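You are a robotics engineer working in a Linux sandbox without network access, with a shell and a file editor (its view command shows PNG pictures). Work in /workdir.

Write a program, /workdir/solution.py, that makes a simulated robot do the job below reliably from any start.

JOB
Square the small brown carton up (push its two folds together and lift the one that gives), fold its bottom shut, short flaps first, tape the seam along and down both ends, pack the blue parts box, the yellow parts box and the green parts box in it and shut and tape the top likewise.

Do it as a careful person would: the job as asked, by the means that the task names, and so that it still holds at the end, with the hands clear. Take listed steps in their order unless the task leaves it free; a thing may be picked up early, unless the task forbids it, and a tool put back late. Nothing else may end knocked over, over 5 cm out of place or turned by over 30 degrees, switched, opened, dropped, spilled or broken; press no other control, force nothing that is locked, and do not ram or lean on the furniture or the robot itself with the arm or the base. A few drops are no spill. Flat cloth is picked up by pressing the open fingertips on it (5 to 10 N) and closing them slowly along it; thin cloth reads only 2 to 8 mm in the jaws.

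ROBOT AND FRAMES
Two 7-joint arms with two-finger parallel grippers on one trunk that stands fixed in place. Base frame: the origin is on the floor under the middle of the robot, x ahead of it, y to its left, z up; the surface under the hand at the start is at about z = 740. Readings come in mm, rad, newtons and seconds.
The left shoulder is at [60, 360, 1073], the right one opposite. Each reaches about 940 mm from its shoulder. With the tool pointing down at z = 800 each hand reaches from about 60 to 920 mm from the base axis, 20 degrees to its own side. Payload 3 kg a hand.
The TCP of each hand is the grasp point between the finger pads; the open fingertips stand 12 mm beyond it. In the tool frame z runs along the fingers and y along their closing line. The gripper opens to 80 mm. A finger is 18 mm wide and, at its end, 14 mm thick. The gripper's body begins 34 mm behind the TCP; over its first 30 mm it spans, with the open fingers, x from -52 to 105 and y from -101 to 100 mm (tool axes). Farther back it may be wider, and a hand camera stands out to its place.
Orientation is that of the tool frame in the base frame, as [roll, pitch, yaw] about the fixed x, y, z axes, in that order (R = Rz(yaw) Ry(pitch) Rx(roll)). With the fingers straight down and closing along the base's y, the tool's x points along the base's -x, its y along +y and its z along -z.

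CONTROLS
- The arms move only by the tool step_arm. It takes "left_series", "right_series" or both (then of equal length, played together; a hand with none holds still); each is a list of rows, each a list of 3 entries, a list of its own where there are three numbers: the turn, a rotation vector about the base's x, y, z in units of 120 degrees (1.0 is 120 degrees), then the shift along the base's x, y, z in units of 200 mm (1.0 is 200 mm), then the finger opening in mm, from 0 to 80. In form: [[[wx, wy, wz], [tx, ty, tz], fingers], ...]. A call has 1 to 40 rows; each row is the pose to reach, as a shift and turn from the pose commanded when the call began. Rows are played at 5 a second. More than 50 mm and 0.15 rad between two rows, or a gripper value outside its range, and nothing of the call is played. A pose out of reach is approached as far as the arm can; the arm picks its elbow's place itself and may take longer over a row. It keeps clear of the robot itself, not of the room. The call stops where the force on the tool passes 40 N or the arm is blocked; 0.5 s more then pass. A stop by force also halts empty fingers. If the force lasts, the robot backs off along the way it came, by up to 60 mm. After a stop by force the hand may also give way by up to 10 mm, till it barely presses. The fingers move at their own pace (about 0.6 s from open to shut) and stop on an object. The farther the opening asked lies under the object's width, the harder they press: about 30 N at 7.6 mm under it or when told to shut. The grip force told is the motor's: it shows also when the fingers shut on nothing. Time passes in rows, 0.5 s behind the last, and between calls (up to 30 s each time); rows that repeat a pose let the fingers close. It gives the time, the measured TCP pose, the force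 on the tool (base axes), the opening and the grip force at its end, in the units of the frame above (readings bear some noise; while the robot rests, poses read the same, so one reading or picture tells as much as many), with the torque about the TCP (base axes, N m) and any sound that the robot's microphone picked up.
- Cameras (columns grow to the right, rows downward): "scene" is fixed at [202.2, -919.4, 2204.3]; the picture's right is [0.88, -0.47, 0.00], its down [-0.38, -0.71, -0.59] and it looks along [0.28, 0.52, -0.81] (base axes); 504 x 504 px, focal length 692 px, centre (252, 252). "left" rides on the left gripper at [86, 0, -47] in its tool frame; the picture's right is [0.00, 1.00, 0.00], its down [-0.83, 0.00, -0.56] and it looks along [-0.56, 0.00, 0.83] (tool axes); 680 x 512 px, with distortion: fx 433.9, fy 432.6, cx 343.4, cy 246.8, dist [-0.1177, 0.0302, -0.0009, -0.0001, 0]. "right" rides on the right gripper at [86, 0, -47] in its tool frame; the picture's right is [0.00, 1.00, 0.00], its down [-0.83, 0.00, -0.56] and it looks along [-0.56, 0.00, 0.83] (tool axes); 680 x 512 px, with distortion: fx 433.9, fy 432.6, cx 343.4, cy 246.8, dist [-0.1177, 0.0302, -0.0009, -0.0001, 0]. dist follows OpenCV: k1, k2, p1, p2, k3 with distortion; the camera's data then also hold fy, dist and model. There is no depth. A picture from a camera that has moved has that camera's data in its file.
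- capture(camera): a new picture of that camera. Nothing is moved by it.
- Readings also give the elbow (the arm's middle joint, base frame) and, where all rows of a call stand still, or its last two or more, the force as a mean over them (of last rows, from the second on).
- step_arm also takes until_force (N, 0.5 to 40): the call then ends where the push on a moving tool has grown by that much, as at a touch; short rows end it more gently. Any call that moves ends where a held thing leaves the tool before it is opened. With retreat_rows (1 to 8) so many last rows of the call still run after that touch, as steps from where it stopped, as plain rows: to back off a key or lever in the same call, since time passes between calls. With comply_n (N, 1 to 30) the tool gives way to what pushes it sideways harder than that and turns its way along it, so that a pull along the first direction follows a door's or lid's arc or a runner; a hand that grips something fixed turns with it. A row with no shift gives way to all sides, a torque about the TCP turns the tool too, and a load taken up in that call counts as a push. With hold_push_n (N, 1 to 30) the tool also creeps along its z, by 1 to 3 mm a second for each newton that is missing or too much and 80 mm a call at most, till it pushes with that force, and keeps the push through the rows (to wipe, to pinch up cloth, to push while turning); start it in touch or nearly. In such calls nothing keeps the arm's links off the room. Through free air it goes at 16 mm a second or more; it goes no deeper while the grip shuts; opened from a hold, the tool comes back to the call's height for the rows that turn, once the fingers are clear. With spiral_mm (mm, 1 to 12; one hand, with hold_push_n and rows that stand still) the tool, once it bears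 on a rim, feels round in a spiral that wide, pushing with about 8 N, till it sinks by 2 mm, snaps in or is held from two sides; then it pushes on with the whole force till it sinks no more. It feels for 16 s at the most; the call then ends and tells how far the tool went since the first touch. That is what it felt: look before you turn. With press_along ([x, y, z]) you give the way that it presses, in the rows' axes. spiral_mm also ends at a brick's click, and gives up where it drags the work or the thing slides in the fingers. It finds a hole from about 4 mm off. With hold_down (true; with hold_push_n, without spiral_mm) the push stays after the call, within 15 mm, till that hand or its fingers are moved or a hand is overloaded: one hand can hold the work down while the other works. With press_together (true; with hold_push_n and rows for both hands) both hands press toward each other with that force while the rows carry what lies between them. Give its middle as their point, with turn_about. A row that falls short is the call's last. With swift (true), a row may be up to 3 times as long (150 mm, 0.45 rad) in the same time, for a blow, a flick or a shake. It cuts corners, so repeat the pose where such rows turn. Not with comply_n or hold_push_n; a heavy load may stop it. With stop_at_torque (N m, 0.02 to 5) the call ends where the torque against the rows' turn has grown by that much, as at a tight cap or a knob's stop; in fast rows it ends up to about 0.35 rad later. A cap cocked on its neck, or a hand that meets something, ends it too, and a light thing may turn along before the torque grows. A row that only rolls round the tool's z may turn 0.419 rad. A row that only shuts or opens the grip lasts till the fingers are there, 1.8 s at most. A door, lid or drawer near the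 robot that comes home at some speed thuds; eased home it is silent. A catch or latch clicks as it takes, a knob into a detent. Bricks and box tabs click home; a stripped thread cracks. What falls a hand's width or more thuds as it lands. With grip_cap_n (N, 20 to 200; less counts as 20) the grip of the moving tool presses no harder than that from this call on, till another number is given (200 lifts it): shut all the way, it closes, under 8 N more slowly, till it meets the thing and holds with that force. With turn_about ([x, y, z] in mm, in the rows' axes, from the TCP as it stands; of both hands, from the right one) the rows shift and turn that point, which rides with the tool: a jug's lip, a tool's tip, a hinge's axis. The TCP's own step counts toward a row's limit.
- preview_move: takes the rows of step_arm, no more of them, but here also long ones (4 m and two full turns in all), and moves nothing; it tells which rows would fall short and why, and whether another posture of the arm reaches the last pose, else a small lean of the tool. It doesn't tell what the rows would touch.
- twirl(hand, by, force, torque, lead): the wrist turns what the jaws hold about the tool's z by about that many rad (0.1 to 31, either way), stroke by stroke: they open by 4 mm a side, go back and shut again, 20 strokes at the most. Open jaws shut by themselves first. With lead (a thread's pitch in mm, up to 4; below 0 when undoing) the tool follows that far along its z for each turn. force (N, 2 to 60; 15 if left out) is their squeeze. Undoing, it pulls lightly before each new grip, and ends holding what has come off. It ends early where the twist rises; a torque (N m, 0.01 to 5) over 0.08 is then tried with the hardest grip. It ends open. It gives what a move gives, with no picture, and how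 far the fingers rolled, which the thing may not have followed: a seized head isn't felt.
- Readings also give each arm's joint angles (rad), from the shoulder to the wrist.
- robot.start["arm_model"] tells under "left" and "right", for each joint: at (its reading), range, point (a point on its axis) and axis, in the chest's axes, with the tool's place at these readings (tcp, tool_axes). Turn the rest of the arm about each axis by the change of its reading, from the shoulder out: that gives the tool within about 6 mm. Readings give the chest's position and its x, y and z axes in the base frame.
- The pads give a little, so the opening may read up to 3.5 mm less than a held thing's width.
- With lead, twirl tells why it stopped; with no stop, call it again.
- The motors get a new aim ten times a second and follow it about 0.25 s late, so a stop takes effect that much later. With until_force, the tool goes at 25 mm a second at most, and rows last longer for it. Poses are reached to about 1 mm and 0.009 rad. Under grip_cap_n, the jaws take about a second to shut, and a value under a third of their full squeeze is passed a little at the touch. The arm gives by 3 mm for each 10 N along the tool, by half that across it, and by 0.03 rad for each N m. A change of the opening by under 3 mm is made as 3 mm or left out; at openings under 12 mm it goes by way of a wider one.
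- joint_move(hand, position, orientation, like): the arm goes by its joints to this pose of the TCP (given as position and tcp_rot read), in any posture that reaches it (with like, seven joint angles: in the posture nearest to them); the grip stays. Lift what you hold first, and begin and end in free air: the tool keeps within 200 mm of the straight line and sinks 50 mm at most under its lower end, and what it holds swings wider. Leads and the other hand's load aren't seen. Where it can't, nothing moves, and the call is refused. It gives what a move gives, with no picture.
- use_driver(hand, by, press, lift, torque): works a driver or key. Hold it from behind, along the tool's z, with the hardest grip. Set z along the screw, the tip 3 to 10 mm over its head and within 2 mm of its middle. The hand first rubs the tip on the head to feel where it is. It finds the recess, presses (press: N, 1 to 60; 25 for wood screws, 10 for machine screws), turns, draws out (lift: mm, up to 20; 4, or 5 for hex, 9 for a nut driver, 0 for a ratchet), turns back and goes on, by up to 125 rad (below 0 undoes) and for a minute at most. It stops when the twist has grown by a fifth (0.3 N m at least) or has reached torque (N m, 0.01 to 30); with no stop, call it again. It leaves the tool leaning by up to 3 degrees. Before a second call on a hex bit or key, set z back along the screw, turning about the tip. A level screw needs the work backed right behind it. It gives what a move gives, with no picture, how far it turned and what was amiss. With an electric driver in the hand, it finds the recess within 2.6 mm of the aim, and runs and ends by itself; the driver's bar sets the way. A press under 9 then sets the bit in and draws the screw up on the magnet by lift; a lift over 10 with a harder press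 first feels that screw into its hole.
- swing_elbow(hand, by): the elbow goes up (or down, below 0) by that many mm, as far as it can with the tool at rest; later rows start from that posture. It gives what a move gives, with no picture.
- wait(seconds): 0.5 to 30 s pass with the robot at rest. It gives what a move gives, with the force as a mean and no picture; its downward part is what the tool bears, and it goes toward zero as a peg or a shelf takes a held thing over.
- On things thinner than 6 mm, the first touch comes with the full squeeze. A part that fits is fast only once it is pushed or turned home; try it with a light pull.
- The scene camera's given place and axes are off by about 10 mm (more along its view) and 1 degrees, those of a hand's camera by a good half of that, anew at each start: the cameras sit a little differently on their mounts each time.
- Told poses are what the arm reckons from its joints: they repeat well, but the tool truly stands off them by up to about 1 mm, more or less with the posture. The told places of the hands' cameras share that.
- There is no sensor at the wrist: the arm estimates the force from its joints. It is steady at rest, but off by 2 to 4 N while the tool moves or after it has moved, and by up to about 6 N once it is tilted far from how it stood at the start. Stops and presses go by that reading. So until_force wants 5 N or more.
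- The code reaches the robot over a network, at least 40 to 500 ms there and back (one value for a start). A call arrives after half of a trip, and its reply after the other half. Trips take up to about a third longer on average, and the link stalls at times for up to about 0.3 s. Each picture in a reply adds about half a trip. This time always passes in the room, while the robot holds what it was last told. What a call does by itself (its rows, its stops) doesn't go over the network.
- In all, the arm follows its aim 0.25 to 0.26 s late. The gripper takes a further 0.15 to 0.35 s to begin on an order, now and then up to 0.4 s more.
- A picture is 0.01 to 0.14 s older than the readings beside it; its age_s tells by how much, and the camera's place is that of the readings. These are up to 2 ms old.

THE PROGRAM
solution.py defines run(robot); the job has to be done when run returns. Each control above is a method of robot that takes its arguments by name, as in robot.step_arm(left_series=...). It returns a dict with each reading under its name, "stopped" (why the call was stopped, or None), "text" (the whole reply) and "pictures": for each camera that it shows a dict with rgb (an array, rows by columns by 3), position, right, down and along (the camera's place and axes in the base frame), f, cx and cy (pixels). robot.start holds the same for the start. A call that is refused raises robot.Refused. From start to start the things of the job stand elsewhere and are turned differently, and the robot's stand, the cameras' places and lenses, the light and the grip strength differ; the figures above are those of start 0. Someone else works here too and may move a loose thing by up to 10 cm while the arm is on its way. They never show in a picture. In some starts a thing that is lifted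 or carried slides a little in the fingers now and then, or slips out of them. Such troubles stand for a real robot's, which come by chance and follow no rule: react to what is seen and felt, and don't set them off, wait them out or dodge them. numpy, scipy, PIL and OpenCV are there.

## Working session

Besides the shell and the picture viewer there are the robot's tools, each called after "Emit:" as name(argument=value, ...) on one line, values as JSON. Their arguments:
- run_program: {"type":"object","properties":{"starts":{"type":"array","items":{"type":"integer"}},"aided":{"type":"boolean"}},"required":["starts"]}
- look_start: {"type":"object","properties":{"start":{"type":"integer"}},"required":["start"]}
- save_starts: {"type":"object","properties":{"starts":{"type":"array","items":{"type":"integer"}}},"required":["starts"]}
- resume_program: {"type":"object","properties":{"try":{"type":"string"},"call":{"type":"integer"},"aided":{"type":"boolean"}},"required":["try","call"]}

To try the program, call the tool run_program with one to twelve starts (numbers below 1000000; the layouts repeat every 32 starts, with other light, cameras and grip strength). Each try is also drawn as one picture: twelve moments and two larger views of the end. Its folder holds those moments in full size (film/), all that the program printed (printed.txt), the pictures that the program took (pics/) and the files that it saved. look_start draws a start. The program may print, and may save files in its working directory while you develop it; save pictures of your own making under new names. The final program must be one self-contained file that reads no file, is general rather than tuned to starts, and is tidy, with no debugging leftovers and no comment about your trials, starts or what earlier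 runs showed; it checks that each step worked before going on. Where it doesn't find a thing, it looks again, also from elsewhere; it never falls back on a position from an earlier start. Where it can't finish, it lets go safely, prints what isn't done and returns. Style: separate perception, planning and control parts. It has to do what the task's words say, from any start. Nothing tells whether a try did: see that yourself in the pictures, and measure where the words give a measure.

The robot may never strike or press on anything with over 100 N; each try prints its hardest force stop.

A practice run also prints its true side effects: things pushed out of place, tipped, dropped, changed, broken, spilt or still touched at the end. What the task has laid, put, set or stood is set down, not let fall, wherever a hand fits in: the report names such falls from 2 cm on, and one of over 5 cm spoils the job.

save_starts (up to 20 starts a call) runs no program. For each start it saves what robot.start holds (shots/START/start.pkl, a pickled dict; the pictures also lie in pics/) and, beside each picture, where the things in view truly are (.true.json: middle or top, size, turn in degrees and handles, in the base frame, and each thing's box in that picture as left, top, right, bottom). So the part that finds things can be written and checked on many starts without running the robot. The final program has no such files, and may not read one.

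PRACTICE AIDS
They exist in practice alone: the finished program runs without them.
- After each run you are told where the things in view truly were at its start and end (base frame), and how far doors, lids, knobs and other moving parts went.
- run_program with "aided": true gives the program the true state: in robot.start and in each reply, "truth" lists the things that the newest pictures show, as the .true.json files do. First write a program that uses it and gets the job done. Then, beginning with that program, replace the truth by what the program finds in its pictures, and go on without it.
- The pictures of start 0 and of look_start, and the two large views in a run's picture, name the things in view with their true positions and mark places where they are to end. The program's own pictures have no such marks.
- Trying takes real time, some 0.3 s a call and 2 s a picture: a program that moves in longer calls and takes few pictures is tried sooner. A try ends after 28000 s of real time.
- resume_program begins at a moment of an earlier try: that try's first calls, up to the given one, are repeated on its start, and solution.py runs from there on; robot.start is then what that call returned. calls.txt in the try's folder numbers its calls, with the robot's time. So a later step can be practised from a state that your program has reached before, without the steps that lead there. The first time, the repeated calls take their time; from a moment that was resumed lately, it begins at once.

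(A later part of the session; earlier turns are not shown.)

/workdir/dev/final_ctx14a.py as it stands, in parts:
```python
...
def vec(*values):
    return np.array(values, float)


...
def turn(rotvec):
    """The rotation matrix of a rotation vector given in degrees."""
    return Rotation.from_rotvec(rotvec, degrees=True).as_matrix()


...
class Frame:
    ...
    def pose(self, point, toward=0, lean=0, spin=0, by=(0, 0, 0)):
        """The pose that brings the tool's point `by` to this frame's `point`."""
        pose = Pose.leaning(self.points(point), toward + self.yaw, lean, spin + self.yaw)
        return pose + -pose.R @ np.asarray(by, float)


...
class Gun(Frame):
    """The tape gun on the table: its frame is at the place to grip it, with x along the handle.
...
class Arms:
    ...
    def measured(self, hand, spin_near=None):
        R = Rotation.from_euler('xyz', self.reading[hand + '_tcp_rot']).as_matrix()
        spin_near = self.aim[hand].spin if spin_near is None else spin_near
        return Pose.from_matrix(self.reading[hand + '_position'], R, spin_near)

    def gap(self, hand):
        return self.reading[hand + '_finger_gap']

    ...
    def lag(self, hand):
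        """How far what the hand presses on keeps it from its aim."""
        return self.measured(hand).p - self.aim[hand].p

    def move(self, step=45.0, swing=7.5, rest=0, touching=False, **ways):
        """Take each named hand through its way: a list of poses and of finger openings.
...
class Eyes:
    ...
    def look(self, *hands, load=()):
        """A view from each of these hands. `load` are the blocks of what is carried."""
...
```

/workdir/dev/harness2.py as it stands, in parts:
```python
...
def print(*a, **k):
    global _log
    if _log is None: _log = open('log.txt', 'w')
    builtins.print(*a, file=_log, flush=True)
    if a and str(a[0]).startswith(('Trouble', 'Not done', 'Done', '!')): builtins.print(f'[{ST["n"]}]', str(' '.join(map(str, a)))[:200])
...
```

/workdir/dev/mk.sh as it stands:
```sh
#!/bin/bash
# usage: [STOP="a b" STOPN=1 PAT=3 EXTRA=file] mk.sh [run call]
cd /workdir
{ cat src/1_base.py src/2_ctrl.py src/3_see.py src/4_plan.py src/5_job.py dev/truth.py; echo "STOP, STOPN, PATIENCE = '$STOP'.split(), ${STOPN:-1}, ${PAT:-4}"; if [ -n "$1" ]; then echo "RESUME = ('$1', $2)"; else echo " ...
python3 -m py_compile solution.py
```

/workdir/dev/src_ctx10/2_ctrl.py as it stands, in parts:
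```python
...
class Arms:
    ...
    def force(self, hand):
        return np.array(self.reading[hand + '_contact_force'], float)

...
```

Emit:
run_program(starts=[223,224,225,226,227,228,229,230])

```text
start 223: the program ran to its end; ended at 947 s after 387 calls; force stops 0; side effects: none; picture: runs/090_start223/film.png
truly, at the start (base frame, mm): small brown carton middle [686.0, -208.0, 742.0], turned -89.0 degrees; blue parts box middle [606.0, 35.0, 760.0], turned -127.0 degrees; small brown carton inside top [641.0, -209.0, 828.0], turned -89.0 degrees; yellow parts box middle [729.0, 124.0, 760.0], turned -124.0 degrees; green parts box middle [821.0, 3.0, 760.0], turned 165.0 degrees; red button middle [640.0, 280.0, 746.0], turned -90.0 degrees; small brown carton back bottom flap middle [596.0, -380.0, 752.0], turned to 0.0 degrees (shut 90.0, open 0.0); small brown carton front bottom flap middle [592.0, -210.0, 742.0], turned to 0.0 degrees (shut 90.0, open 0.0); small brown carton left bottom flap middle [595.0, -175.0, 749.0], turned to 0.0 degrees (shut 90.0, open 0.0); blue upper shell middle [760.0, 260.0, 750.0], turned 5.0 degrees; small brown carton right bottom flap middle [601.0, -415.0, 745.0], turned to -0.0 degrees (shut 90.0, open 0.0); small brown carton back wall middle [690.0, -378.0, 752.0], turned to 178.0 degrees (shut 90.0, open 0.0); small brown carton left wall middle [685.0, -173.0, 749.0], turned to 2.0 degrees (shut 90.0, open 0.0); cream shaft socket middle [633.0, 359.0, 750.0], turned -80.0 degrees; small brown carton right wall middle [691.0, -413.0, 745.0], turned to 2.0 degrees (shut 90.0, open 0.0); white catch middle [699.0, 365.0, 745.0], turned -105.0 degrees
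truly, at the end (base frame, mm): small brown carton middle [655.0, -308.0, 792.0], turned 173.0 degrees; cream shaft socket middle [633.0, 359.0, 750.0], turned -80.0 degrees; yellow lock block middle [620.0, 455.0, 748.0], turned -70.0 degrees; red button middle [640.0, 280.0, 746.0], turned -90.0 degrees; white catch middle [699.0, 365.0, 745.0], turned -105.0 degrees; small brown carton front top flap middle [660.0, -265.0, 843.0], turned to 90.2 degrees (shut 90.0, open 0.0); small brown carton right top flap middle [587.0, -211.0, 839.0], turned to 90.0 degrees (shut 90.0, open 0.0); blue upper shell middle [760.0, 260.0, 750.0], turned 5.0 degrees
truly, parts that move: small brown carton back bottom flap turns from 90 (shut) to 0 (open) degrees: 0 at the start, -2.9 to 90.3 on the way, 90 at the end; small brown carton front bottom flap turns from 90 (shut) to 0 (open) degrees: 0 at the start, -3.9 to 90.3 on the way, 90 at the end; small brown carton left bottom flap turns from 90 (shut) to 0 (open) degrees: 0 at the start, 0 to 117.4 on the way, 89.7 at the end; small brown carton right bottom flap turns from 90 (shut) to 0 (open) degrees: -0 at the start, -0.6 to 119.5 on the way, 89.7 at the end; small brown carton back wall turns from 90 (shut) to 0 (open) degrees: 178 at the start, 89.3 to 178 on the way, 90.8 at the end; small brown carton left wall turns from 90 (shut) to 0 (open) degrees: 2 at the start, 2 to 90.7 on the way, 89.2 at the end; small brown carton right wall turns from 90 (shut) to 0 (open) degrees: 2 at the start, 2 to 90.7 on the way, 89.2 at the end; small brown carton left top flap turns from 90 (shut) to 0 (open) degrees: 0 at the start, -0.4 to 118 on the way, 90 at the end
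Done.

start 224: the program ran to its end; ended at 1420 s after 721 calls; force stops 0; side effects: none; picture: runs/090_start224/film.png
truly, at the start (base frame, mm): small brown carton middle [730.0, -100.0, 742.0], turned -90.0 degrees; blue parts box middle [637.0, 227.0, 760.0], turned 119.0 degrees; small brown carton inside top [685.0, -100.0, 828.0], turned -90.0 degrees; yellow parts box middle [662.0, 92.0, 760.0], turned 39.0 degrees; green parts box middle [856.0, 103.0, 760.0], turned -52.0 degrees; small brown carton front bottom flap middle [636.0, -100.0, 742.0], turned to 0.0 degrees (shut 90.0, open 0.0); small brown carton left bottom flap middle [640.0, -65.0, 749.0], turned to 0.0 degrees (shut 90.0, open 0.0); small brown carton back bottom flap middle [636.0, -270.0, 752.0], turned to 0.0 degrees (shut 90.0, open 0.0); small brown carton right bottom flap middle [640.0, -305.0, 745.0], turned to -0.0 degrees (shut 90.0, open 0.0); small brown carton left wall middle [730.0, -65.0, 749.0], turned to 2.0 degrees (shut 90.0, open 0.0); small brown carton back wall middle [730.0, -270.0, 752.0], turned to 178.0 degrees (shut 90.0, open 0.0); red button middle [640.0, 380.0, 746.0], turned -90.0 degrees; small brown carton right wall middle [730.0, -305.0, 745.0], turned to 2.0 degrees (shut 90.0, open 0.0); blue upper shell middle [760.0, 360.0, 750.0], turned 5.0 degrees; cream shaft socket middle [633.0, 459.0, 750.0], turned -80.0 degrees; small brown carton left top flap middle [820.0, -65.0, 749.0], turned to 0.0 degrees (shut 90.0, open 0.0)
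truly, at the end (base frame, mm): small brown carton middle [642.0, -309.0, 876.0], turned -15.0 degrees; blue parts box middle [637.0, 227.0, 760.0], turned 119.0 degrees; small brown carton inside top [664.0, -225.0, 921.0], turned -15.0 degrees; yellow parts box middle [810.0, 258.0, 760.0], turned -180.0 degrees; green parts box middle [856.0, 103.0, 760.0], turned -52.0 degrees; red button middle [640.0, 380.0, 746.0], turned -90.0 degrees; small brown carton front bottom flap middle [651.0, -276.0, 953.0], turned to 53.2 degrees (shut 90.0, open 0.0); cream shaft socket middle [633.0, 459.0, 750.0], turned -80.0 degrees; yellow lock block middle [620.0, 555.0, 748.0], turned -70.0 degrees; small brown carton left bottom flap middle [591.0, -208.0, 924.0], turned to 88.9 degrees (shut 90.0, open 0.0); small brown carton left wall middle [549.0, -195.0, 876.0], turned to 87.7 degrees (shut 90.0, open 0.0); blue upper shell middle [760.0, 360.0, 750.0], turned 5.0 degrees; small brown carton front top flap middle [642.0, -308.0, 783.0], turned to 1.0 degrees (shut 90.0, open 0.0)
truly, parts that move: small brown carton front bottom flap turns from 90 (shut) to 0 (open) degrees: 0 at the start, -4.4 to 90.3 on the way, 53.2 at the end; small brown carton left bottom flap turns from 90 (shut) to 0 (open) degrees: 0 at the start, 0 to 117 on the way, 88.9 at the end; small brown carton back bottom flap turns from 90 (shut) to 0 (open) degrees: 0 at the start, -2.9 to 90.3 on the way, 53.2 at the end; small brown carton right bottom flap turns from 90 (shut) to 0 (open) degrees: -0 at the start, -0.4 to 118.9 on the way, 88.9 at the end; small brown carton left wall turns from 90 (shut) to 0 (open) degrees: 2 at the start, 2 to 89.5 on the way, 87.7 at the end; small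 brown carton back wall turns from 90 (shut) to 0 (open) degrees: 178 at the start, 90.5 to 178 on the way, 92.3 at the end; small brown carton right wall turns from 90 (shut) to 0 (open) degrees: 2 at the start, 2 to 89.5 on the way, 87.7 at the end; small brown carton left top flap turns from 90 (shut) to 0 (open) degrees: 0 at the start, 0 to 0 on the way, 0 at the end
Trouble in tape_seam: the tape gun does not sit right in the fingers.
Trouble in tape_seam: the tape gun does not sit right in the fingers.
Trouble in tape_seam: the tape gun does not sit right in the fingers.
Trouble in tape_seam: the tape gun does not sit right in the fingers.
Trouble in let_go: the held thing has slipped out.
Trouble in tape_seam: the tape gun does not sit right in the fingers.
Trouble in tape_seam: the tape gun does not sit right in the fingers.
Trouble in tape_seam: the tape gun does not sit right in the fingers.
Trouble in tape_seam: the tape gun does not sit right in the fingers.
Trouble in tape_seam: the tape gun does not sit right in the fingers.
Trouble in tape_seam: the tape gun does not sit right in the fingers.
Trouble in tape_seam: the tape gun does not sit right in the fingers.
Trouble in tape_seam: the tape gun does not sit right in the fingers.
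Not done: shutting and taping its bottom; packing the blue parts box; packing the yellow parts box; packing the green parts box; shutting and taping its top.

start 225: the program ran to its end; ended at 941 s after 396 calls; force stops 0; side effects: none; picture: runs/090_start225/film.png
truly, at the start (base frame, mm): small brown carton middle [708.0, -159.0, 742.0], turned -84.0 degrees; blue parts box middle [613.0, 119.0, 760.0], turned 8.0 degrees; small brown carton inside top [663.0, -164.0, 828.0], turned -84.0 degrees; yellow parts box middle [759.0, 68.0, 760.0], turned -75.0 degrees; green parts box middle [875.0, 53.0, 760.0], turned 87.0 degrees; small brown carton front bottom flap middle [614.0, -169.0, 742.0], turned to 0.0 degrees (shut 90.0, open 0.0); small brown carton left bottom flap middle [615.0, -134.0, 749.0], turned to 0.0 degrees (shut 90.0, open 0.0); small brown carton back bottom flap middle [632.0, -338.0, 752.0], turned to 0.0 degrees (shut 90.0, open 0.0); small brown carton left wall middle [704.0, -124.0, 749.0], turned to 2.0 degrees (shut 90.0, open 0.0); red button middle [640.0, 330.0, 746.0], turned -90.0 degrees; small brown carton back wall middle [725.0, -328.0, 752.0], turned to 178.0 degrees (shut 90.0, open 0.0); small brown carton right bottom flap middle [640.0, -373.0, 745.0], turned to -0.0 degrees (shut 90.0, open 0.0); cream shaft socket middle [633.0, 409.0, 750.0], turned -80.0 degrees; small brown carton front top flap middle [801.0, -150.0, 742.0], turned to 0.0 degrees (shut 90.0, open 0.0); small brown carton left top flap middle [794.0, -115.0, 749.0], turned to 0.0 degrees (shut 90.0, open 0.0); blue upper shell middle [760.0, 310.0, 750.0], turned 5.0 degrees
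truly, at the end (base frame, mm): small brown carton middle [657.0, -312.0, 792.0], turned 173.0 degrees; cream shaft socket middle [633.0, 409.0, 750.0], turned -80.0 degrees; red button middle [640.0, 330.0, 746.0], turned -90.0 degrees; yellow lock block middle [620.0, 505.0, 748.0], turned -70.0 degrees; white catch middle [699.0, 415.0, 745.0], turned -105.0 degrees; small brown carton front top flap middle [662.0, -269.0, 843.0], turned to 90.2 degrees (shut 90.0, open 0.0); blue upper shell middle [760.0, 310.0, 750.0], turned 5.0 degrees; small brown carton right top flap middle [588.0, -217.0, 839.0], turned to 90.0 degrees (shut 90.0, open 0.0)
truly, parts that move: small brown carton front bottom flap turns from 90 (shut) to 0 (open) degrees: 0 at the start, -3.8 to 90.3 on the way, 90 at the end; small brown carton left bottom flap turns from 90 (shut) to 0 (open) degrees: 0 at the start, 0 to 117 on the way, 89.7 at the end; small brown carton back bottom flap turns from 90 (shut) to 0 (open) degrees: 0 at the start, -3 to 90.3 on the way, 90 at the end; small brown carton left wall turns from 90 (shut) to 0 (open) degrees: 2 at the start, 2 to 89.8 on the way, 89.2 at the end; small brown carton back wall turns from 90 (shut) to 0 (open) degrees: 178 at the start, 90.2 to 178 on the way, 90.8 at the end; small brown carton right bottom flap turns from 90 (shut) to 0 (open) degrees: -0 at the start, -0.6 to 118.5 on the way, 89.7 at the end; small brown carton front top flap turns from 90 (shut) to 0 (open) degrees: 0 at the start, -4 to 90.3 on the way, 90.2 at the end; small brown carton left top flap turns from 90 (shut) to 0 (open) degrees: 0 at the start, 0 to 118.2 on the way, 90 at the end
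Done.

start 226: the program ran to its end; ended at 894 s after 403 calls; force stops 0; side effects: none; picture: runs/090_start226/film.png
truly, at the start (base frame, mm): small brown carton middle [730.0, -100.0, 742.0], turned -90.0 degrees; blue parts box middle [616.0, 189.0, 760.0], turned -42.0 degrees; small brown carton inside top [685.0, -100.0, 828.0], turned -90.0 degrees; yellow parts box middle [737.0, 121.0, 760.0], turned 73.0 degrees; green parts box middle [868.0, 172.0, 760.0], turned -26.0 degrees; small brown carton back bottom flap middle [636.0, -270.0, 752.0], turned to 0.0 degrees (shut 90.0, open 0.0); small brown carton front bottom flap middle [636.0, -100.0, 742.0], turned to 0.0 degrees (shut 90.0, open 0.0); small brown carton left bottom flap middle [640.0, -65.0, 749.0], turned to 0.0 degrees (shut 90.0, open 0.0); small brown carton right bottom flap middle [640.0, -305.0, 745.0], turned to -0.0 degrees (shut 90.0, open 0.0); small brown carton back wall middle [730.0, -270.0, 752.0], turned to 178.0 degrees (shut 90.0, open 0.0); small brown carton left wall middle [730.0, -65.0, 749.0], turned to 2.0 degrees (shut 90.0, open 0.0); red button middle [640.0, 380.0, 746.0], turned -90.0 degrees; small brown carton right wall middle [730.0, -305.0, 745.0], turned to 2.0 degrees (shut 90.0, open 0.0); cream shaft socket middle [633.0, 458.0, 750.0], turned -80.0 degrees; blue upper shell middle [760.0, 360.0, 750.0], turned 5.0 degrees; white catch middle [699.0, 465.0, 745.0], turned -105.0 degrees
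truly, at the end (base frame, mm): small brown carton middle [654.0, -296.0, 792.0], turned 170.0 degrees; red button middle [640.0, 380.0, 746.0], turned -90.0 degrees; cream shaft socket middle [633.0, 458.0, 750.0], turned -80.0 degrees; yellow lock block middle [620.0, 555.0, 748.0], turned -70.0 degrees; white catch middle [699.0, 465.0, 745.0], turned -105.0 degrees; blue upper shell middle [760.0, 360.0, 750.0], turned 5.0 degrees; small brown carton front top flap middle [661.0, -254.0, 843.0], turned to 90.2 degrees (shut 90.0, open 0.0)
truly, parts that move: small brown carton back bottom flap turns from 90 (shut) to 0 (open) degrees: 0 at the start, -3 to 90.3 on the way, 90 at the end; small brown carton front bottom flap turns from 90 (shut) to 0 (open) degrees: 0 at the start, -3.7 to 90.3 on the way, 90 at the end; small brown carton left bottom flap turns from 90 (shut) to 0 (open) degrees: 0 at the start, 0 to 116.1 on the way, 89.7 at the end; small brown carton right bottom flap turns from 90 (shut) to 0 (open) degrees: -0 at the start, -0 to 117.4 on the way, 89.7 at the end; small brown carton back wall turns from 90 (shut) to 0 (open) degrees: 178 at the start, 89.9 to 178 on the way, 90.7 at the end; small brown carton left wall turns from 90 (shut) to 0 (open) degrees: 2 at the start, 2 to 90.1 on the way, 89.3 at the end; small brown carton right wall turns from 90 (shut) to 0 (open) degrees: 2 at the start, 2 to 90.2 on the way, 89.3 at the end; small brown carton left top flap turns from 90 (shut) to 0 (open) degrees: 0 at the start, -0.2 to 117.6 on the way, 90 at the end
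Trouble in pack: the held thing has slipped out.
Done.

start 227: the program ran to its end; ended at 1121 s after 512 calls; force stops 0; side effects: none; picture: runs/090_start227/film.png
truly, at the start (base frame, mm): small brown carton middle [657.0, -165.0, 742.0], turned -84.0 degrees; blue parts box middle [619.0, 89.0, 760.0], turned 121.0 degrees; small brown carton inside top [613.0, -170.0, 828.0], turned -84.0 degrees; yellow parts box middle [731.0, 41.0, 760.0], turned -79.0 degrees; green parts box middle [890.0, 118.0, 760.0], turned 169.0 degrees; red button middle [640.0, 280.0, 746.0], turned -90.0 degrees; small brown carton front bottom flap middle [564.0, -175.0, 742.0], turned to 0.0 degrees (shut 90.0, open 0.0); small brown carton left bottom flap middle [564.0, -139.0, 749.0], turned to 0.0 degrees (shut 90.0, open 0.0); cream shaft socket middle [633.0, 359.0, 750.0], turned -80.0 degrees; small brown carton back bottom flap middle [580.0, -344.0, 752.0], turned to 0.0 degrees (shut 90.0, open 0.0); blue upper shell middle [760.0, 260.0, 750.0], turned 5.0 degrees; small brown carton left wall middle [653.0, -130.0, 749.0], turned to 2.0 degrees (shut 90.0, open 0.0); white catch middle [699.0, 365.0, 745.0], turned -105.0 degrees; small brown carton back wall middle [674.0, -334.0, 752.0], turned to 178.0 degrees (shut 90.0, open 0.0); small brown carton right bottom flap middle [587.0, -378.0, 745.0], turned to -0.0 degrees (shut 90.0, open 0.0); small brown carton right wall middle [677.0, -370.0, 745.0], turned to 2.0 degrees (shut 90.0, open 0.0)
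truly, at the end (base frame, mm): small brown carton middle [651.0, -299.0, 792.0], turned 169.0 degrees; cream shaft socket middle [633.0, 359.0, 750.0], turned -80.0 degrees; yellow lock block middle [620.0, 455.0, 748.0], turned -70.0 degrees; red button middle [640.0, 280.0, 746.0], turned -90.0 degrees; white catch middle [699.0, 365.0, 745.0], turned -105.0 degrees; small brown carton front top flap middle [659.0, -257.0, 843.0], turned to 90.2 degrees (shut 90.0, open 0.0); blue upper shell middle [760.0, 260.0, 750.0], turned 5.0 degrees
truly, parts that move: small brown carton front bottom flap turns from 90 (shut) to 0 (open) degrees: 0 at the start, -4.4 to 90.3 on the way, 90 at the end; small brown carton left bottom flap turns from 90 (shut) to 0 (open) degrees: 0 at the start, 0 to 116.8 on the way, 89.7 at the end; small brown carton back bottom flap turns from 90 (shut) to 0 (open) degrees: 0 at the start, -2.9 to 90.3 on the way, 90 at the end; small brown carton left wall turns from 90 (shut) to 0 (open) degrees: 2 at the start, 2 to 89.7 on the way, 89.3 at the end; small brown carton back wall turns from 90 (shut) to 0 (open) degrees: 178 at the start, 90.3 to 178 on the way, 90.7 at the end; small brown carton right bottom flap turns from 90 (shut) to 0 (open) degrees: -0 at the start, -0.7 to 119.2 on the way, 89.7 at the end; small brown carton right wall turns from 90 (shut) to 0 (open) degrees: 2 at the start, 2 to 89.7 on the way, 89.3 at the end; small brown carton back top flap turns from 90 (shut) to 0 (open) degrees: 0 at the start, -0.3 to 90.3 on the way, 90.3 at the end
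Trouble in square_up: the yellow parts box is not where it was.
Trouble in tape_seam: the held thing has slipped out.
Trouble in tape_seam: the tape gun does not sit right in the fingers.
Done.

start 228: the program ran to its end; ended at 1233 s after 577 calls; force stops 0; side effects: none; picture: runs/090_start228/film.png
truly, at the start (base frame, mm): small brown carton middle [730.0, -100.0, 742.0], turned -90.0 degrees; blue parts box middle [602.0, 96.0, 760.0], turned -124.0 degrees; small brown carton inside top [685.0, -100.0, 828.0], turned -90.0 degrees; yellow parts box middle [730.0, 140.0, 760.0], turned -93.0 degrees; green parts box middle [903.0, 117.0, 760.0], turned -11.0 degrees; small brown carton back bottom flap middle [636.0, -270.0, 752.0], turned to 0.0 degrees (shut 90.0, open 0.0); small brown carton back wall middle [730.0, -270.0, 752.0], turned to 178.0 degrees (shut 90.0, open 0.0); small brown carton front bottom flap middle [636.0, -100.0, 742.0], turned to 0.0 degrees (shut 90.0, open 0.0); small brown carton left bottom flap middle [640.0, -65.0, 749.0], turned to 0.0 degrees (shut 90.0, open 0.0); small brown carton left wall middle [730.0, -65.0, 749.0], turned to 2.0 degrees (shut 90.0, open 0.0); small brown carton back top flap middle [824.0, -270.0, 752.0], turned to 0.0 degrees (shut 90.0, open 0.0); red button middle [640.0, 380.0, 746.0], turned -90.0 degrees; small brown carton front top flap middle [824.0, -100.0, 742.0], turned to 0.0 degrees (shut 90.0, open 0.0); cream shaft socket middle [633.0, 458.0, 750.0], turned -80.0 degrees; small brown carton left top flap middle [820.0, -65.0, 749.0], turned to 0.0 degrees (shut 90.0, open 0.0); red tape gun middle [754.0, -523.0, 769.0], turned 5.0 degrees
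truly, at the end (base frame, mm): small brown carton middle [655.0, -298.0, 792.0], turned 169.0 degrees; small brown carton front top flap middle [663.0, -255.0, 843.0], turned to 90.2 degrees (shut 90.0, open 0.0)
truly, parts that move: small brown carton back bottom flap turns from 90 (shut) to 0 (open) degrees: 0 at the start, -2.9 to 90.3 on the way, 90 at the end; small brown carton back wall turns from 90 (shut) to 0 (open) degrees: 178 at the start, 90.4 to 178 on the way, 90.7 at the end; small brown carton front bottom flap turns from 90 (shut) to 0 (open) degrees: 0 at the start, -4 to 90.3 on the way, 90 at the end; small brown carton left bottom flap turns from 90 (shut) to 0 (open) degrees: 0 at the start, 0 to 118.9 on the way, 89.7 at the end; small brown carton left wall turns from 90 (shut) to 0 (open) degrees: 2 at the start, 2 to 89.6 on the way, 89.3 at the end; small brown carton back top flap turns from 90 (shut) to 0 (open) degrees: 0 at the start, -0.1 to 90.3 on the way, 90.3 at the end; small brown carton front top flap turns from 90 (shut) to 0 (open) degrees: 0 at the start, -5.5 to 90.3 on the way, 90.2 at the end; small brown carton left top flap turns from 90 (shut) to 0 (open) degrees: 0 at the start, -0.7 to 117.7 on the way, 90 at the end
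Trouble in square_up: the blue parts box is not where it was.
Trouble in tape_seam: the tape gun does not sit right in the fingers.
Trouble in tape_seam: the tape gun does not sit right in the fingers.
Trouble in tape_seam: the tape gun does not sit right in the fingers.
Done.

start 229: the program ran to its end; ended at 975 s after 390 calls; force stops 0; side effects: none; picture: runs/090_start229/film.png
truly, at the start (base frame, mm): small brown carton middle [717.0, -142.0, 742.0], turned -100.0 degrees; blue parts box middle [632.0, 82.0, 760.0], turned -32.0 degrees; small brown carton inside top [673.0, -134.0, 828.0], turned -100.0 degrees; yellow parts box middle [744.0, 132.0, 760.0], turned -91.0 degrees; green parts box middle [895.0, 66.0, 760.0], turned -42.0 degrees; small brown carton back bottom flap middle [594.0, -292.0, 752.0], turned to 0.0 degrees (shut 90.0, open 0.0); small brown carton right bottom flap middle [592.0, -328.0, 745.0], turned to -0.0 degrees (shut 90.0, open 0.0); small brown carton front bottom flap middle [625.0, -125.0, 742.0], turned to 0.0 degrees (shut 90.0, open 0.0); small brown carton left bottom flap middle [635.0, -91.0, 749.0], turned to 0.0 degrees (shut 90.0, open 0.0); small brown carton back wall middle [687.0, -309.0, 752.0], turned to 178.0 degrees (shut 90.0, open 0.0); small brown carton right wall middle [681.0, -344.0, 745.0], turned to 2.0 degrees (shut 90.0, open 0.0); red button middle [640.0, 330.0, 746.0], turned -90.0 degrees; small brown carton left wall middle [723.0, -107.0, 749.0], turned to 2.0 degrees (shut 90.0, open 0.0); blue upper shell middle [760.0, 310.0, 750.0], turned 5.0 degrees; cream shaft socket middle [633.0, 409.0, 750.0], turned -80.0 degrees; small brown carton back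 top flap middle [779.0, -325.0, 752.0], turned to 0.0 degrees (shut 90.0, open 0.0)
truly, at the end (base frame, mm): small brown carton middle [654.0, -309.0, 792.0], turned 173.0 degrees; cream shaft socket middle [633.0, 409.0, 750.0], turned -80.0 degrees; red button middle [640.0, 330.0, 746.0], turned -90.0 degrees; yellow lock block middle [620.0, 505.0, 748.0], turned -70.0 degrees; white catch middle [699.0, 415.0, 745.0], turned -105.0 degrees; small brown carton front top flap middle [659.0, -267.0, 843.0], turned to 90.2 degrees (shut 90.0, open 0.0); blue upper shell middle [760.0, 310.0, 750.0], turned 5.0 degrees; small brown carton right top flap middle [585.0, -214.0, 839.0], turned to 90.0 degrees (shut 90.0, open 0.0)
truly, parts that move: small brown carton back bottom flap turns from 90 (shut) to 0 (open) degrees: 0 at the start, -2.9 to 90.3 on the way, 90 at the end; small brown carton right bottom flap turns from 90 (shut) to 0 (open) degrees: -0 at the start, -0 to 117.5 on the way, 89.7 at the end; small brown carton front bottom flap turns from 90 (shut) to 0 (open) degrees: 0 at the start, -4 to 90.3 on the way, 90 at the end; small brown carton left bottom flap turns from 90 (shut) to 0 (open) degrees: 0 at the start, 0 to 116.8 on the way, 89.7 at the end; small brown carton back wall turns from 90 (shut) to 0 (open) degrees: 178 at the start, 89.8 to 178 on the way, 90.8 at the end; small brown carton right wall turns from 90 (shut) to 0 (open) degrees: 2 at the start, 2 to 90.2 on the way, 89.2 at the end; small brown carton left wall turns from 90 (shut) to 0 (open) degrees: 2 at the start, 2 to 90.2 on the way, 89.2 at the end; small brown carton back top flap turns from 90 (shut) to 0 (open) degrees: 0 at the start, -0.5 to 90.3 on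 the way, 90.3 at the end
Done.

start 230: the program ran to its end; ended at 855 s after 384 calls; force stops 0; side effects: none; picture: runs/090_start230/film.png
truly, at the start (base frame, mm): small brown carton middle [730.0, -100.0, 742.0], turned -90.0 degrees; blue parts box middle [602.0, 223.0, 760.0], turned 135.0 degrees; small brown carton inside top [685.0, -100.0, 828.0], turned -90.0 degrees; yellow parts box middle [730.0, 140.0, 760.0], turned -93.0 degrees; green parts box middle [850.0, 142.0, 760.0], turned -174.0 degrees; small brown carton front bottom flap middle [636.0, -100.0, 742.0], turned to 0.0 degrees (shut 90.0, open 0.0); small brown carton back bottom flap middle [636.0, -270.0, 752.0], turned to 0.0 degrees (shut 90.0, open 0.0); small brown carton left bottom flap middle [640.0, -65.0, 749.0], turned to 0.0 degrees (shut 90.0, open 0.0); small brown carton right bottom flap middle [640.0, -305.0, 745.0], turned to -0.0 degrees (shut 90.0, open 0.0); small brown carton back wall middle [730.0, -270.0, 752.0], turned to 178.0 degrees (shut 90.0, open 0.0); small brown carton left wall middle [730.0, -65.0, 749.0], turned to 2.0 degrees (shut 90.0, open 0.0); small brown carton right wall middle [730.0, -305.0, 745.0], turned to 2.0 degrees (shut 90.0, open 0.0); red button middle [640.0, 380.0, 746.0], turned -90.0 degrees; cream shaft socket middle [633.0, 459.0, 750.0], turned -80.0 degrees; small brown carton left top flap middle [820.0, -65.0, 749.0], turned to 0.0 degrees (shut 90.0, open 0.0); small brown carton front top flap middle [824.0, -100.0, 742.0], turned to 0.0 degrees (shut 90.0, open 0.0)
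truly, at the end (base frame, mm): small brown carton middle [656.0, -301.0, 792.0], turned 170.0 degrees; red button middle [640.0, 380.0, 746.0], turned -90.0 degrees; cream shaft socket middle [633.0, 459.0, 750.0], turned -80.0 degrees; yellow lock block middle [620.0, 555.0, 748.0], turned -70.0 degrees; white catch middle [699.0, 465.0, 745.0], turned -105.0 degrees; blue upper shell middle [760.0, 360.0, 750.0], turned 5.0 degrees; small brown carton front top flap middle [664.0, -259.0, 843.0], turned to 90.2 degrees (shut 90.0, open 0.0)
truly, parts that move: small brown carton front bottom flap turns from 90 (shut) to 0 (open) degrees: 0 at the start, -3.6 to 90.3 on the way, 90 at the end; small brown carton back bottom flap turns from 90 (shut) to 0 (open) degrees: 0 at the start, -3 to 90.3 on the way, 90 at the end; small brown carton left bottom flap turns from 90 (shut) to 0 (open) degrees: 0 at the start, 0 to 116.1 on the way, 89.7 at the end; small brown carton right bottom flap turns from 90 (shut) to 0 (open) degrees: -0 at the start, -0.5 to 117.6 on the way, 89.7 at the end; small brown carton back wall turns from 90 (shut) to 0 (open) degrees: 178 at the start, 90.4 to 178 on the way, 90.7 at the end; small brown carton left wall turns from 90 (shut) to 0 (open) degrees: 2 at the start, 2 to 89.6 on the way, 89.3 at the end; small brown carton right wall turns from 90 (shut) to 0 (open) degrees: 2 at the start, 2 to 89.6 on the way, 89.3 at the end; small brown carton left top flap turns from 90 (shut) to 0 (open) degrees: 0 at the start, -0.7 to 117.6 on the way, 90 at the end
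Done.
```

```bash
cd /workdir; grep -n "def handle_widths" -B3 -A75 src/3_see.py; cat dev/pics.py; grep -n capture runs/090_start224/calls.txt | sed -n '50,110p' | cut -c1-90 | paste - - | head -40
```

```text
556-HANDLE_ROWS, HANDLE_BRIM = np.arange(70, 371, 20), -9.0
557-
558-
559:def handle_widths(view):
560-    """How many pixels wide the held gun's handle is in some rows of that hand's view."""
561-    red, middle = cv2.GaussianBlur(view.tint()[..., 0], None, 1.5)[HANDLE_ROWS] > 0.38, view.SIZE[0] // 2
562-    return sum(np.cumprod(half, 1).sum(1) for half in (red[:, middle:], red[:, middle - 1::-1]))
563-
564-
565-def gun_sag(view, hand, widths):
566-    """By what angle and how far the gun has sagged since its handle showed these widths, or None.
567-
568-    The handle looks wider where it has come nearer to the camera. Right at the lens it tells nothing.
569-    """
570-    now = handle_widths(view)
571-    whole = (now > 60) & (now < 600)
572-    if whole.sum() < 5:
573-        return None
574-    eye = (view.p - hand.p) @ hand.R
575-    rays = view.rays(np.column_stack([np.full(len(now), view.centre[0]), HANDLE_ROWS])[whole]) @ view.R.T @ hand.R
576-    brim = eye + rays * (HANDLE_BRIM - eye[2]) / rays[:, 2:] * (widths[whole] / now[whole])[:, None]
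577-    slope, height = np.polyfit(brim[:, 0], brim[:, 2], 1)
578-    angle, drop = -np.degrees(np.arctan(slope)), height - HANDLE_BRIM
579-    return (angle, drop) if -4 < angle < 25 and -4 < drop < 20 else None
580-
581-
582-def map_clutter(views, known):
583-    """Which cells of the map are not bare table, leaving out the things whose blocks are known and their shadows."""
584-    cells = np.dstack([*(MAP_ORIGIN[:, None, None] + MAP_CELL * np.indices(MAP_SHAPE)), np.full(MAP_SHAPE, TABLE)])
585-    seen, bare, behind = np.zeros((3, *MAP_SHAPE), np.float32)
586-    for view in views:
587-        tint, light = cv2.GaussianBlur(view.tint(), None, 1.5), view.shades[..., 0]
588-        plain = (np.abs(tint) < (0.06, 0.085)).all(2) & (np.abs(light - cv2.GaussianBlur(light, None, 4)) < 0.06)
589-        covered = cv2.dilate(view.silhouette(known), np.ones((11, 11), np.uint8))
590-        read = lambda mask: view.read(mask.astype(np.float32), view.project(cells)) > 0.5
591-        shown = read(view.clear) & (view.depth(cells) > 50) & (view.depth(cells) < 650)
592-        seen += shown & ~read(covered)
593-        bare += shown & ~read(covered) & read(plain)
594-        behind += shown & read(covered)
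595-    taken = (np.where(seen > 0, bare < 0.34 * seen, behind == 0) & (cells[..., 0] > BRINK + 10)).astype(np.uint8)
596-    for change in (cv2.MORPH_CLOSE, cv2.MORPH_OPEN):
597-        taken = cv2.morphologyEx(taken, change, np.ones((3, 3), np.uint8))
598-    labels = cv2.connectedComponents(taken)[1]
599-    apart = map_distances([hull(corners) for corners in spots_in(known, UNIT_CORNERS)]) > 30
600-    return (taken > 0) & np.isin(labels, labels[apart])
601-
602-
603-class Eyes:
604-    """Takes pictures with the hands' cameras."""
605-
606-    def __init__(self, robot, arms):
607-        self.robot, self.arms = robot, arms
608-        self.cameras, self.calibrated = {hand: Camera() for hand in HANDS}, False
609-
610-    def look(self, *hands, load=()):
611-        """A view from each of these hands. `load` are the blocks of what is carried."""
612-        views = []
613-        for hand in hands:
614-            blocks = [hand_blocks(self.arms.measured(other), self.arms.gap(other), other == hand) for other in HANDS]
615-            picture = self.robot.capture(camera=hand)['pictures'][hand]
616-            views.append(View(picture, self.cameras[hand], np.concatenate([*blocks, *load])))
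617-        return views
618-
619-    def checked(self, views):
620-        """The same views once the cameras are calibrated, which the first ones of the table serve for."""
621-        if not self.calibrated:
622-            self.calibrated = calibrate(views, list(self.cameras.values()))
623-            views = [View(*view.source) for view in views]
624-        return views
# usage: pics.py run cols scale names...   (montage of a try's own pictures)
import sys,glob,cv2,numpy as np
run,cols,sc=sys.argv[1],int(sys.argv[2]),float(sys.argv[3]); ims=[]
for n in sys.argv[4:]:
    r,n=n.split(':') if ':' in n else (run,n)
    for f in sorted(glob.glob(f'/workdir/runs/{r}*/pics/{int(n):03d}_*.png')):
        im=cv2.resize(cv2.imread(f),(int(680*sc),int(512*sc)),interpolation=cv2.INTER_AREA); cv2.putText(im,f.split('/')[-3][9:]+' '+f.split('/')[-1][:-4],(3,13),0,.45,(0,255,255),1); ims.append(im)
ims+=[ims[0]*0]*(-len(ims)%cols); cv2.imwrite('/tmp/m.png',np.vstack([np.hstack(ims[i:i+cols]) for i in range(0,len(ims),cols)])); print(len(ims),'ok')
144:144 296.5 s capture	149:149 305.4 s capture
155:155 319.8 s capture	156:156 320.0 s capture
158:158 322.2 s capture	159:159 322.4 s capture
161:161 325.1 s capture	162:162 325.3 s capture
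164:164 329.6 s capture	165:165 329.7 s capture
167:167 332.5 s capture	168:168 332.6 s capture
170:170 334.9 s capture	171:171 335.1 s capture
180:180 363.6 s capture	181:181 363.7 s capture
184:184 369.9 s capture	186:186 371.5 s capture
189:189 375.0 s capture	192:192 385.9 s capture
194:194 394.1 s capture	196:196 396.4 s capture
201:201 404.9 s capture	207:207 419.4 s capture
208:208 419.6 s capture	210:210 421.9 s capture
211:211 422.0 s capture	213:213 424.7 s capture
214:214 424.9 s capture	216:216 429.2 s capture
217:217 429.4 s capture	219:219 432.1 s capture
220:220 432.2 s capture	222:222 434.6 s capture
223:223 434.7 s capture	232:232 462.4 s capture
233:233 462.6 s capture	236:236 469.0 s capture
238:238 470.6 s capture	241:241 475.1 s capture
244:244 486.8 s capture	246:246 494.9 s capture
248:248 497.4 s capture	253:253 506.4 s capture
259:259 520.8 s capture	260:260 521.0 s capture
262:262 523.2 s capture	263:263 523.4 s capture
265:265 526.1 s capture	266:266 526.2 s capture
268:268 530.7 s capture	269:269 530.9 s capture
271:271 533.6 s capture	272:272 533.8 s capture
274:274 536.2 s capture	275:275 536.4 s capture
284:284 564.4 s capture	285:285 564.5 s capture
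288:288 570.7 s capture	290:290 572.4 s capture
293:293 575.8 s capture	
```

```bash
cd /workdir; ls runs/090_start224/pics/*.png | sed 's/.*\///' | sed -n '55,125p' | tr '\n' ' '; cat runs/090_start224/printed.txt | head -3; sed -n 184,204p runs/090_start224/calls.txt
```

```text
187_left.png 188_right.png 190_left.png 191_right.png 193_left.png 194_right.png 196_left.png 197_right.png 199_left.png 200_right.png 203_left.png 204_right.png 214_left.png 215_right.png 218_right.png 220_right.png 223_right.png 227_right.png 229_right.png 231_right.png 237_right.png 243_left.png 244_right.png 246_left.png 247_right.png 250_left.png 251_right.png 253_left.png 254_right.png 256_left.png 257_right.png 259_left.png 260_right.png 270_left.png 271_right.png 274_right.png 276_right.png 280_right.png 283_right.png 285_right.png 287_right.png 293_right.png 299_left.png 300_right.png 302_left.png 303_right.png 305_left.png 306_right.png 309_left.png 310_right.png 312_left.png 313_right.png 315_left.png 316_right.png 326_left.png 327_right.png 330_right.png 332_right.png 335_right.png 338_right.png 341_right.png 343_right.png 350_left.png 351_right.png 353_left.png 354_right.png 356_left.png 357_right.png 359_left.png 360_right.png 363_left.png Trouble in tape_seam: the tape gun does not sit right in the fingers.
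Trouble in tape_seam: the tape gun does not sit right in the fingers.
Trouble in tape_seam: the tape gun does not sit right in the fingers.
184 369.9 s capture
185 371.4 s step_arm
186 371.5 s capture
187 372.6 s step_arm
188 374.8 s step_arm
189 375.0 s capture
190 378.3 s step_arm
191 385.8 s step_arm
192 385.9 s capture
193 394.0 s step_arm
194 394.1 s capture
195 396.4 s step_arm
196 396.4 s capture
197 397.7 s step_arm
198 401.1 s step_arm
199 403.5 s step_arm
200 404.9 s step_arm
201 404.9 s capture
202 406.5 s step_arm
203 409.2 s step_arm
204 410.6 s step_arm
```

```bash
cd /workdir; python3 dev/pics.py 090_start224 4 0.5 223 227 229 231 280 283 285 287 335 338 341 343
```

```text
12 ok
```

View /tmp/m.png

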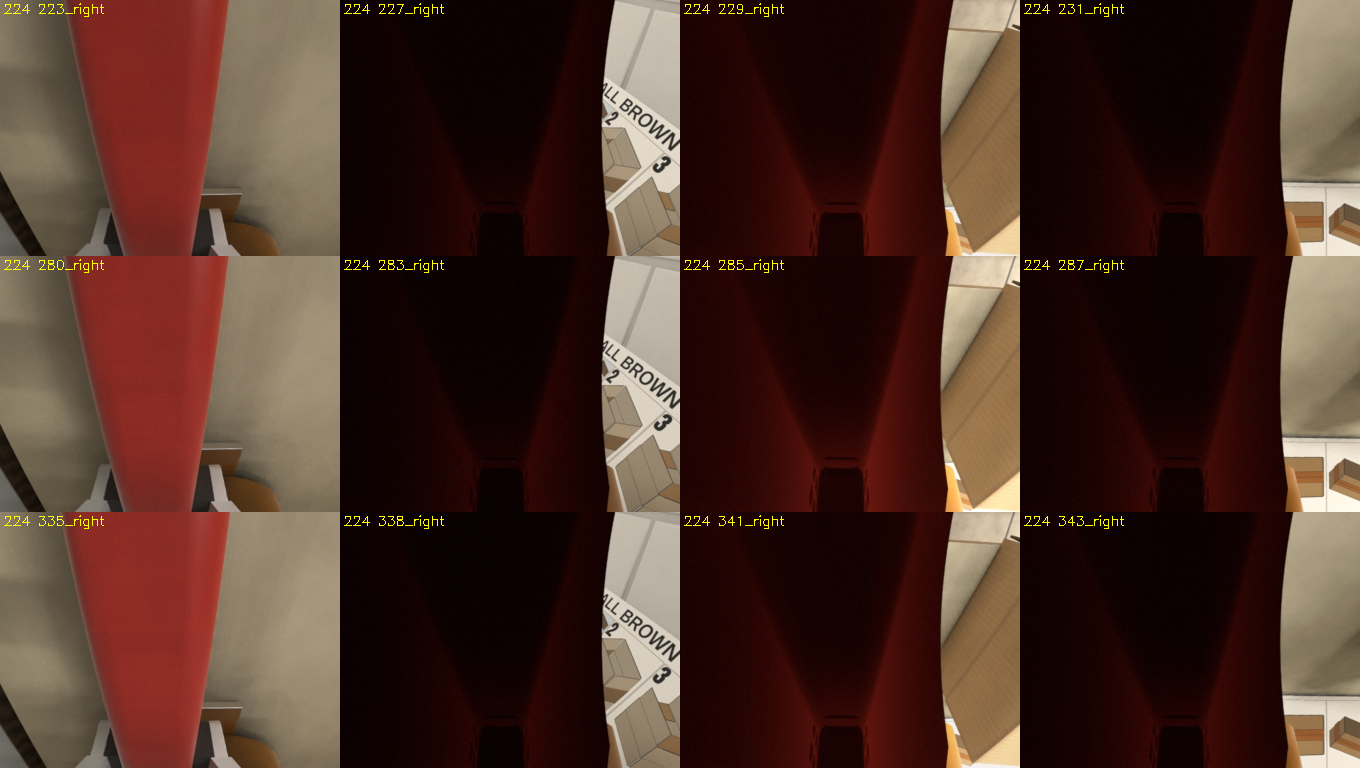

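```bash
cd /workdir; cat > dev/x9.py <<'E'
def sag_now(job, tag):
    a = job.arms; m = a.measured('right')
    for g in a.reading.get('truth') or []:
        if g['name'].endswith('tape gun'):
            c, h = [(np.array(p, float) - m.p) @ m.R for p in (g['centre'], g['handles'][0])]
            print('!', tag, f"t={a.reading['t']:.1f} sag {np.degrees(np.arctan2(c[2] - h[2], h[0] - c[0])):.1f} h{h.round(1)} c{c.round(1)} gap {a.gap('right'):.1f} grip {a.reading['right_finger_force']} F{a.force('right')} M{a.reading['right_moment']}")
def experiment(job):
    a = job.arms; a.opening['right'] = 0; a.opening['left'] = 80
    job.eyes.look('right')
    a.reading = a.robot.wait(seconds=0.5); sag_now(job, 'gripped')
    p = a.aim['right']
    for up in (4, 8, 15, 30, 60, 80):
        a.move(right=p + up * Z, step=25); sag_now(job, f'up{up}')
    for k in range(4):
        a.reading = a.robot.wait(seconds=1.0); sag_now(job, 'wait')
E
EXTRA=dev/x9.py dev/mk.sh
```

```text
(no output)
```

Emit:
resume_program(try="090_start224", call=188, aided=true)

```text
start 224: the program ran to its end; ended at 388 s after 12 calls; force stops 0; side effects: pc carton back bottom is still touched; pc carton front bottom is still touched; pc gun is still touched; picture: runs/091_start224/film.png
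truly, at the start (base frame, mm): small brown carton middle [730.0, -100.0, 742.0], turned -90.0 degrees; blue parts box middle [637.0, 227.0, 760.0], turned 119.0 degrees; small brown carton inside top [685.0, -100.0, 828.0], turned -90.0 degrees; yellow parts box middle [662.0, 92.0, 760.0], turned 39.0 degrees; green parts box middle [856.0, 103.0, 760.0], turned -52.0 degrees; small brown carton front bottom flap middle [636.0, -100.0, 742.0], turned to 0.0 degrees (shut 90.0, open 0.0); small brown carton left bottom flap middle [640.0, -65.0, 749.0], turned to 0.0 degrees (shut 90.0, open 0.0); small brown carton back bottom flap middle [636.0, -270.0, 752.0], turned to 0.0 degrees (shut 90.0, open 0.0); small brown carton right bottom flap middle [640.0, -305.0, 745.0], turned to -0.0 degrees (shut 90.0, open 0.0); small brown carton left wall middle [730.0, -65.0, 749.0], turned to 2.0 degrees (shut 90.0, open 0.0); small brown carton back wall middle [730.0, -270.0, 752.0], turned to 178.0 degrees (shut 90.0, open 0.0); red button middle [640.0, 380.0, 746.0], turned -90.0 degrees; small brown carton right wall middle [730.0, -305.0, 745.0], turned to 2.0 degrees (shut 90.0, open 0.0); blue upper shell middle [760.0, 360.0, 750.0], turned 5.0 degrees; cream shaft socket middle [633.0, 459.0, 750.0], turned -80.0 degrees; small brown carton left top flap middle [820.0, -65.0, 749.0], turned to 0.0 degrees (shut 90.0, open 0.0)
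truly, at the end (base frame, mm): small brown carton middle [644.0, -310.0, 876.0], turned -14.0 degrees; blue parts box middle [637.0, 227.0, 760.0], turned 119.0 degrees; small brown carton inside top [666.0, -226.0, 921.0], turned -14.0 degrees; yellow parts box middle [810.0, 258.0, 760.0], turned -180.0 degrees; green parts box middle [856.0, 103.0, 760.0], turned -52.0 degrees; small brown carton left bottom flap middle [592.0, -209.0, 923.0], turned to 90.0 degrees (shut 90.0, open 0.0); red tape gun middle [752.0, -520.0, 837.0], turned 4.0 degrees; small brown carton left wall middle [551.0, -196.0, 876.0], turned to 87.7 degrees (shut 90.0, open 0.0); small brown carton front bottom flap middle [655.0, -268.0, 927.0], turned to 90.3 degrees (shut 90.0, open 0.0); small brown carton back bottom flap middle [683.0, -185.0, 927.0], turned to 90.3 degrees (shut 90.0, open 0.0); small brown carton back wall middle [693.0, -143.0, 876.0], turned to 92.3 degrees (shut 90.0, open 0.0); small brown carton left top flap middle [551.0, -196.0, 786.0], turned to 0.0 degrees (shut 90.0, open 0.0); small brown carton front top flap middle [645.0, -309.0, 783.0], turned to 1.1 degrees (shut 90.0, open 0.0); small brown carton back top flap middle [693.0, -144.0, 783.0], turned to 0.6 degrees (shut 90.0, open 0.0); small brown carton right top flap middle [787.0, -257.0, 787.0], turned to -0.0 degrees (shut 90.0, open 0.0)
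truly, parts that move: small brown carton front bottom flap turns from 90 (shut) to 0 (open) degrees: 0 at the start, -4.4 to 90.3 on the way, 90.3 at the end; small brown carton left bottom flap turns from 90 (shut) to 0 (open) degrees: 0 at the start, 0 to 117 on the way, 90 at the end; small brown carton back bottom flap turns from 90 (shut) to 0 (open) degrees: 0 at the start, -2.9 to 90.3 on the way, 90.3 at the end; small brown carton right bottom flap turns from 90 (shut) to 0 (open) degrees: -0 at the start, -0.4 to 118.9 on the way, 90 at the end; small brown carton left wall turns from 90 (shut) to 0 (open) degrees: 2 at the start, 2 to 89.5 on the way, 87.7 at the end; small brown carton back wall turns from 90 (shut) to 0 (open) degrees: 178 at the start, 90.5 to 178 on the way, 92.3 at the end; small brown carton right wall turns from 90 (shut) to 0 (open) degrees: 2 at the start, 2 to 89.5 on the way, 87.7 at the end; small brown carton left top flap turns from 90 (shut) to 0 (open) degrees: 0 at the start, 0 to 0 on the way, 0 at the end
[2] ! gripped t=376.2 sag -0.1 h[54.1 -0.2  0. ] c[-38.6  17.3  -0.1] gap 22.0 grip 20.9 F[-1.8 -0.8  1.5] M[-0.04, 0.22, -0.01]
[3] ! up4 t=377.0 sag 0.2 h[54.9  0.2 -0.1] c[-38.9  17.4   0.3] gap 22.0 grip 20.7 F[ 0.3  0.2 -4.5] M[-0.13, 0.37, -0.04]
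[4] ! up8 t=377.7 sag 2.8 h[54.9 -0.4 -2.7] c[-38.9  17.8   1.9] gap 22.0 grip 20.9 F[ 0.5 -2.1 -4.6] M[0.17, 0.37, -0.07]
[5] ! up15 t=378.7 sag 4.7 h[54.4 -0.2 -4.8] c[-38.5  18.    2.8] gap 22.0 grip 20.9 F[ 1.1  0.2 -4.9] M[-0.02, 0.38, -0.09]
[6] ! up30 t=379.5 sag 9.2 h[53.9 -0.1 -8.7] c[-38.9  17.2   6.4] gap 22.0 grip 21.4 F[-0.5 -0.6 -6.1] M[-0.05, 0.24, -0.01]
[7] ! up60 t=380.5 sag 17.1 h[ 52.3   0.3 -15.2] c[-37.4  17.8  12.4] gap 22.0 grip 21.7 F[ 1.1 -1.2 -5.5] M[0.06, 0.29, -0.1]
[8] ! up80 t=381.4 sag 17.8 h[ 52.2   0.3 -16.1] c[-37.4  17.6  12.8] gap 22.0 grip 21.4 F[ 1.4 -1.5 -4.4] M[0.06, 0.44, -0.04]
[9] ! wait t=383.0 sag 17.8 h[ 52.2   0.4 -16.3] c[-37.4  17.8  12.5] gap 22.0 grip 20.4 F[ 1.2 -1.6 -4.8] M[0.07, 0.43, -0.04]
[10] ! wait t=384.6 sag 17.8 h[ 52.2   0.4 -16.3] c[-37.4  17.8  12.5] gap 22.0 grip 21.5 F[ 1.2 -1.6 -4.8] M[0.07, 0.43, -0.04]
[11] ! wait t=386.2 sag 17.8 h[ 52.2   0.4 -16.3] c[-37.4  17.8  12.5] gap 22.0 grip 21.3 F[ 1.2 -1.5 -4.8] M[0.06, 0.43, -0.05]
[12] ! wait t=387.8 sag 17.8 h[ 52.2   0.4 -16.3] c[-37.4  17.8  12.5] gap 22.0 grip 20.7 F[ 1.3 -1.6 -4.9] M[0.07, 0.45, -0.04]
```

```bash
cd /workdir; cat > dev/x9.py <<'E'
def sag_now(job, tag):
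    a = job.arms; m = a.measured('right')
    for g in a.reading.get('truth') or []:
        if g['name'].endswith('tape gun'):
            c, h = [(np.array(p, float) - m.p) @ m.R for p in (g['centre'], g['handles'][0])]
            print('!', tag, f"t={a.reading['t']:.1f} sag {np.degrees(np.arctan2(c[2] - h[2], h[0] - c[0])):.1f} h{h.round(1)} c{c.round(1)} gap {a.gap('right'):.1f} grip {a.reading['right_finger_force']} F{a.force('right')} lag{a.lag('right').round(1)}")
def experiment(job):
    a = job.arms; a.opening['right'] = 0; a.opening['left'] = 80
    job.eyes.look('right')
    a.move(right=[0], rest=6, touching=True, grip_cap_n=80); sag_now(job, 'cap80')
    a.move(right=[0], rest=6, touching=True, grip_cap_n=200); sag_now(job, 'cap200')
    p = a.aim['right']; gun = Gun(p.p, p.spin)
    pivot = vec(0, -31.5, -29)
    rolled = lambda ang, up=0: gun.pose(pivot + turn(ang * X) @ -pivot + up * Z, 90, ang)
    a.move(right=[rolled(k) for k in range(0, 37, 6)], step=10, swing=4, touching=True); sag_now(job, 'rolled36')
    a.move(right=rolled(36, 60), step=20); sag_now(job, 'up')
    for ang in (33, 30, 27, 24, 21, 18, 15, 12):
        a.move(right=rolled(ang, 60), rest=3); sag_now(job, f'roll{ang}')
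E
EXTRA=dev/x9.py dev/mk.sh
```

```text
(no output)
```

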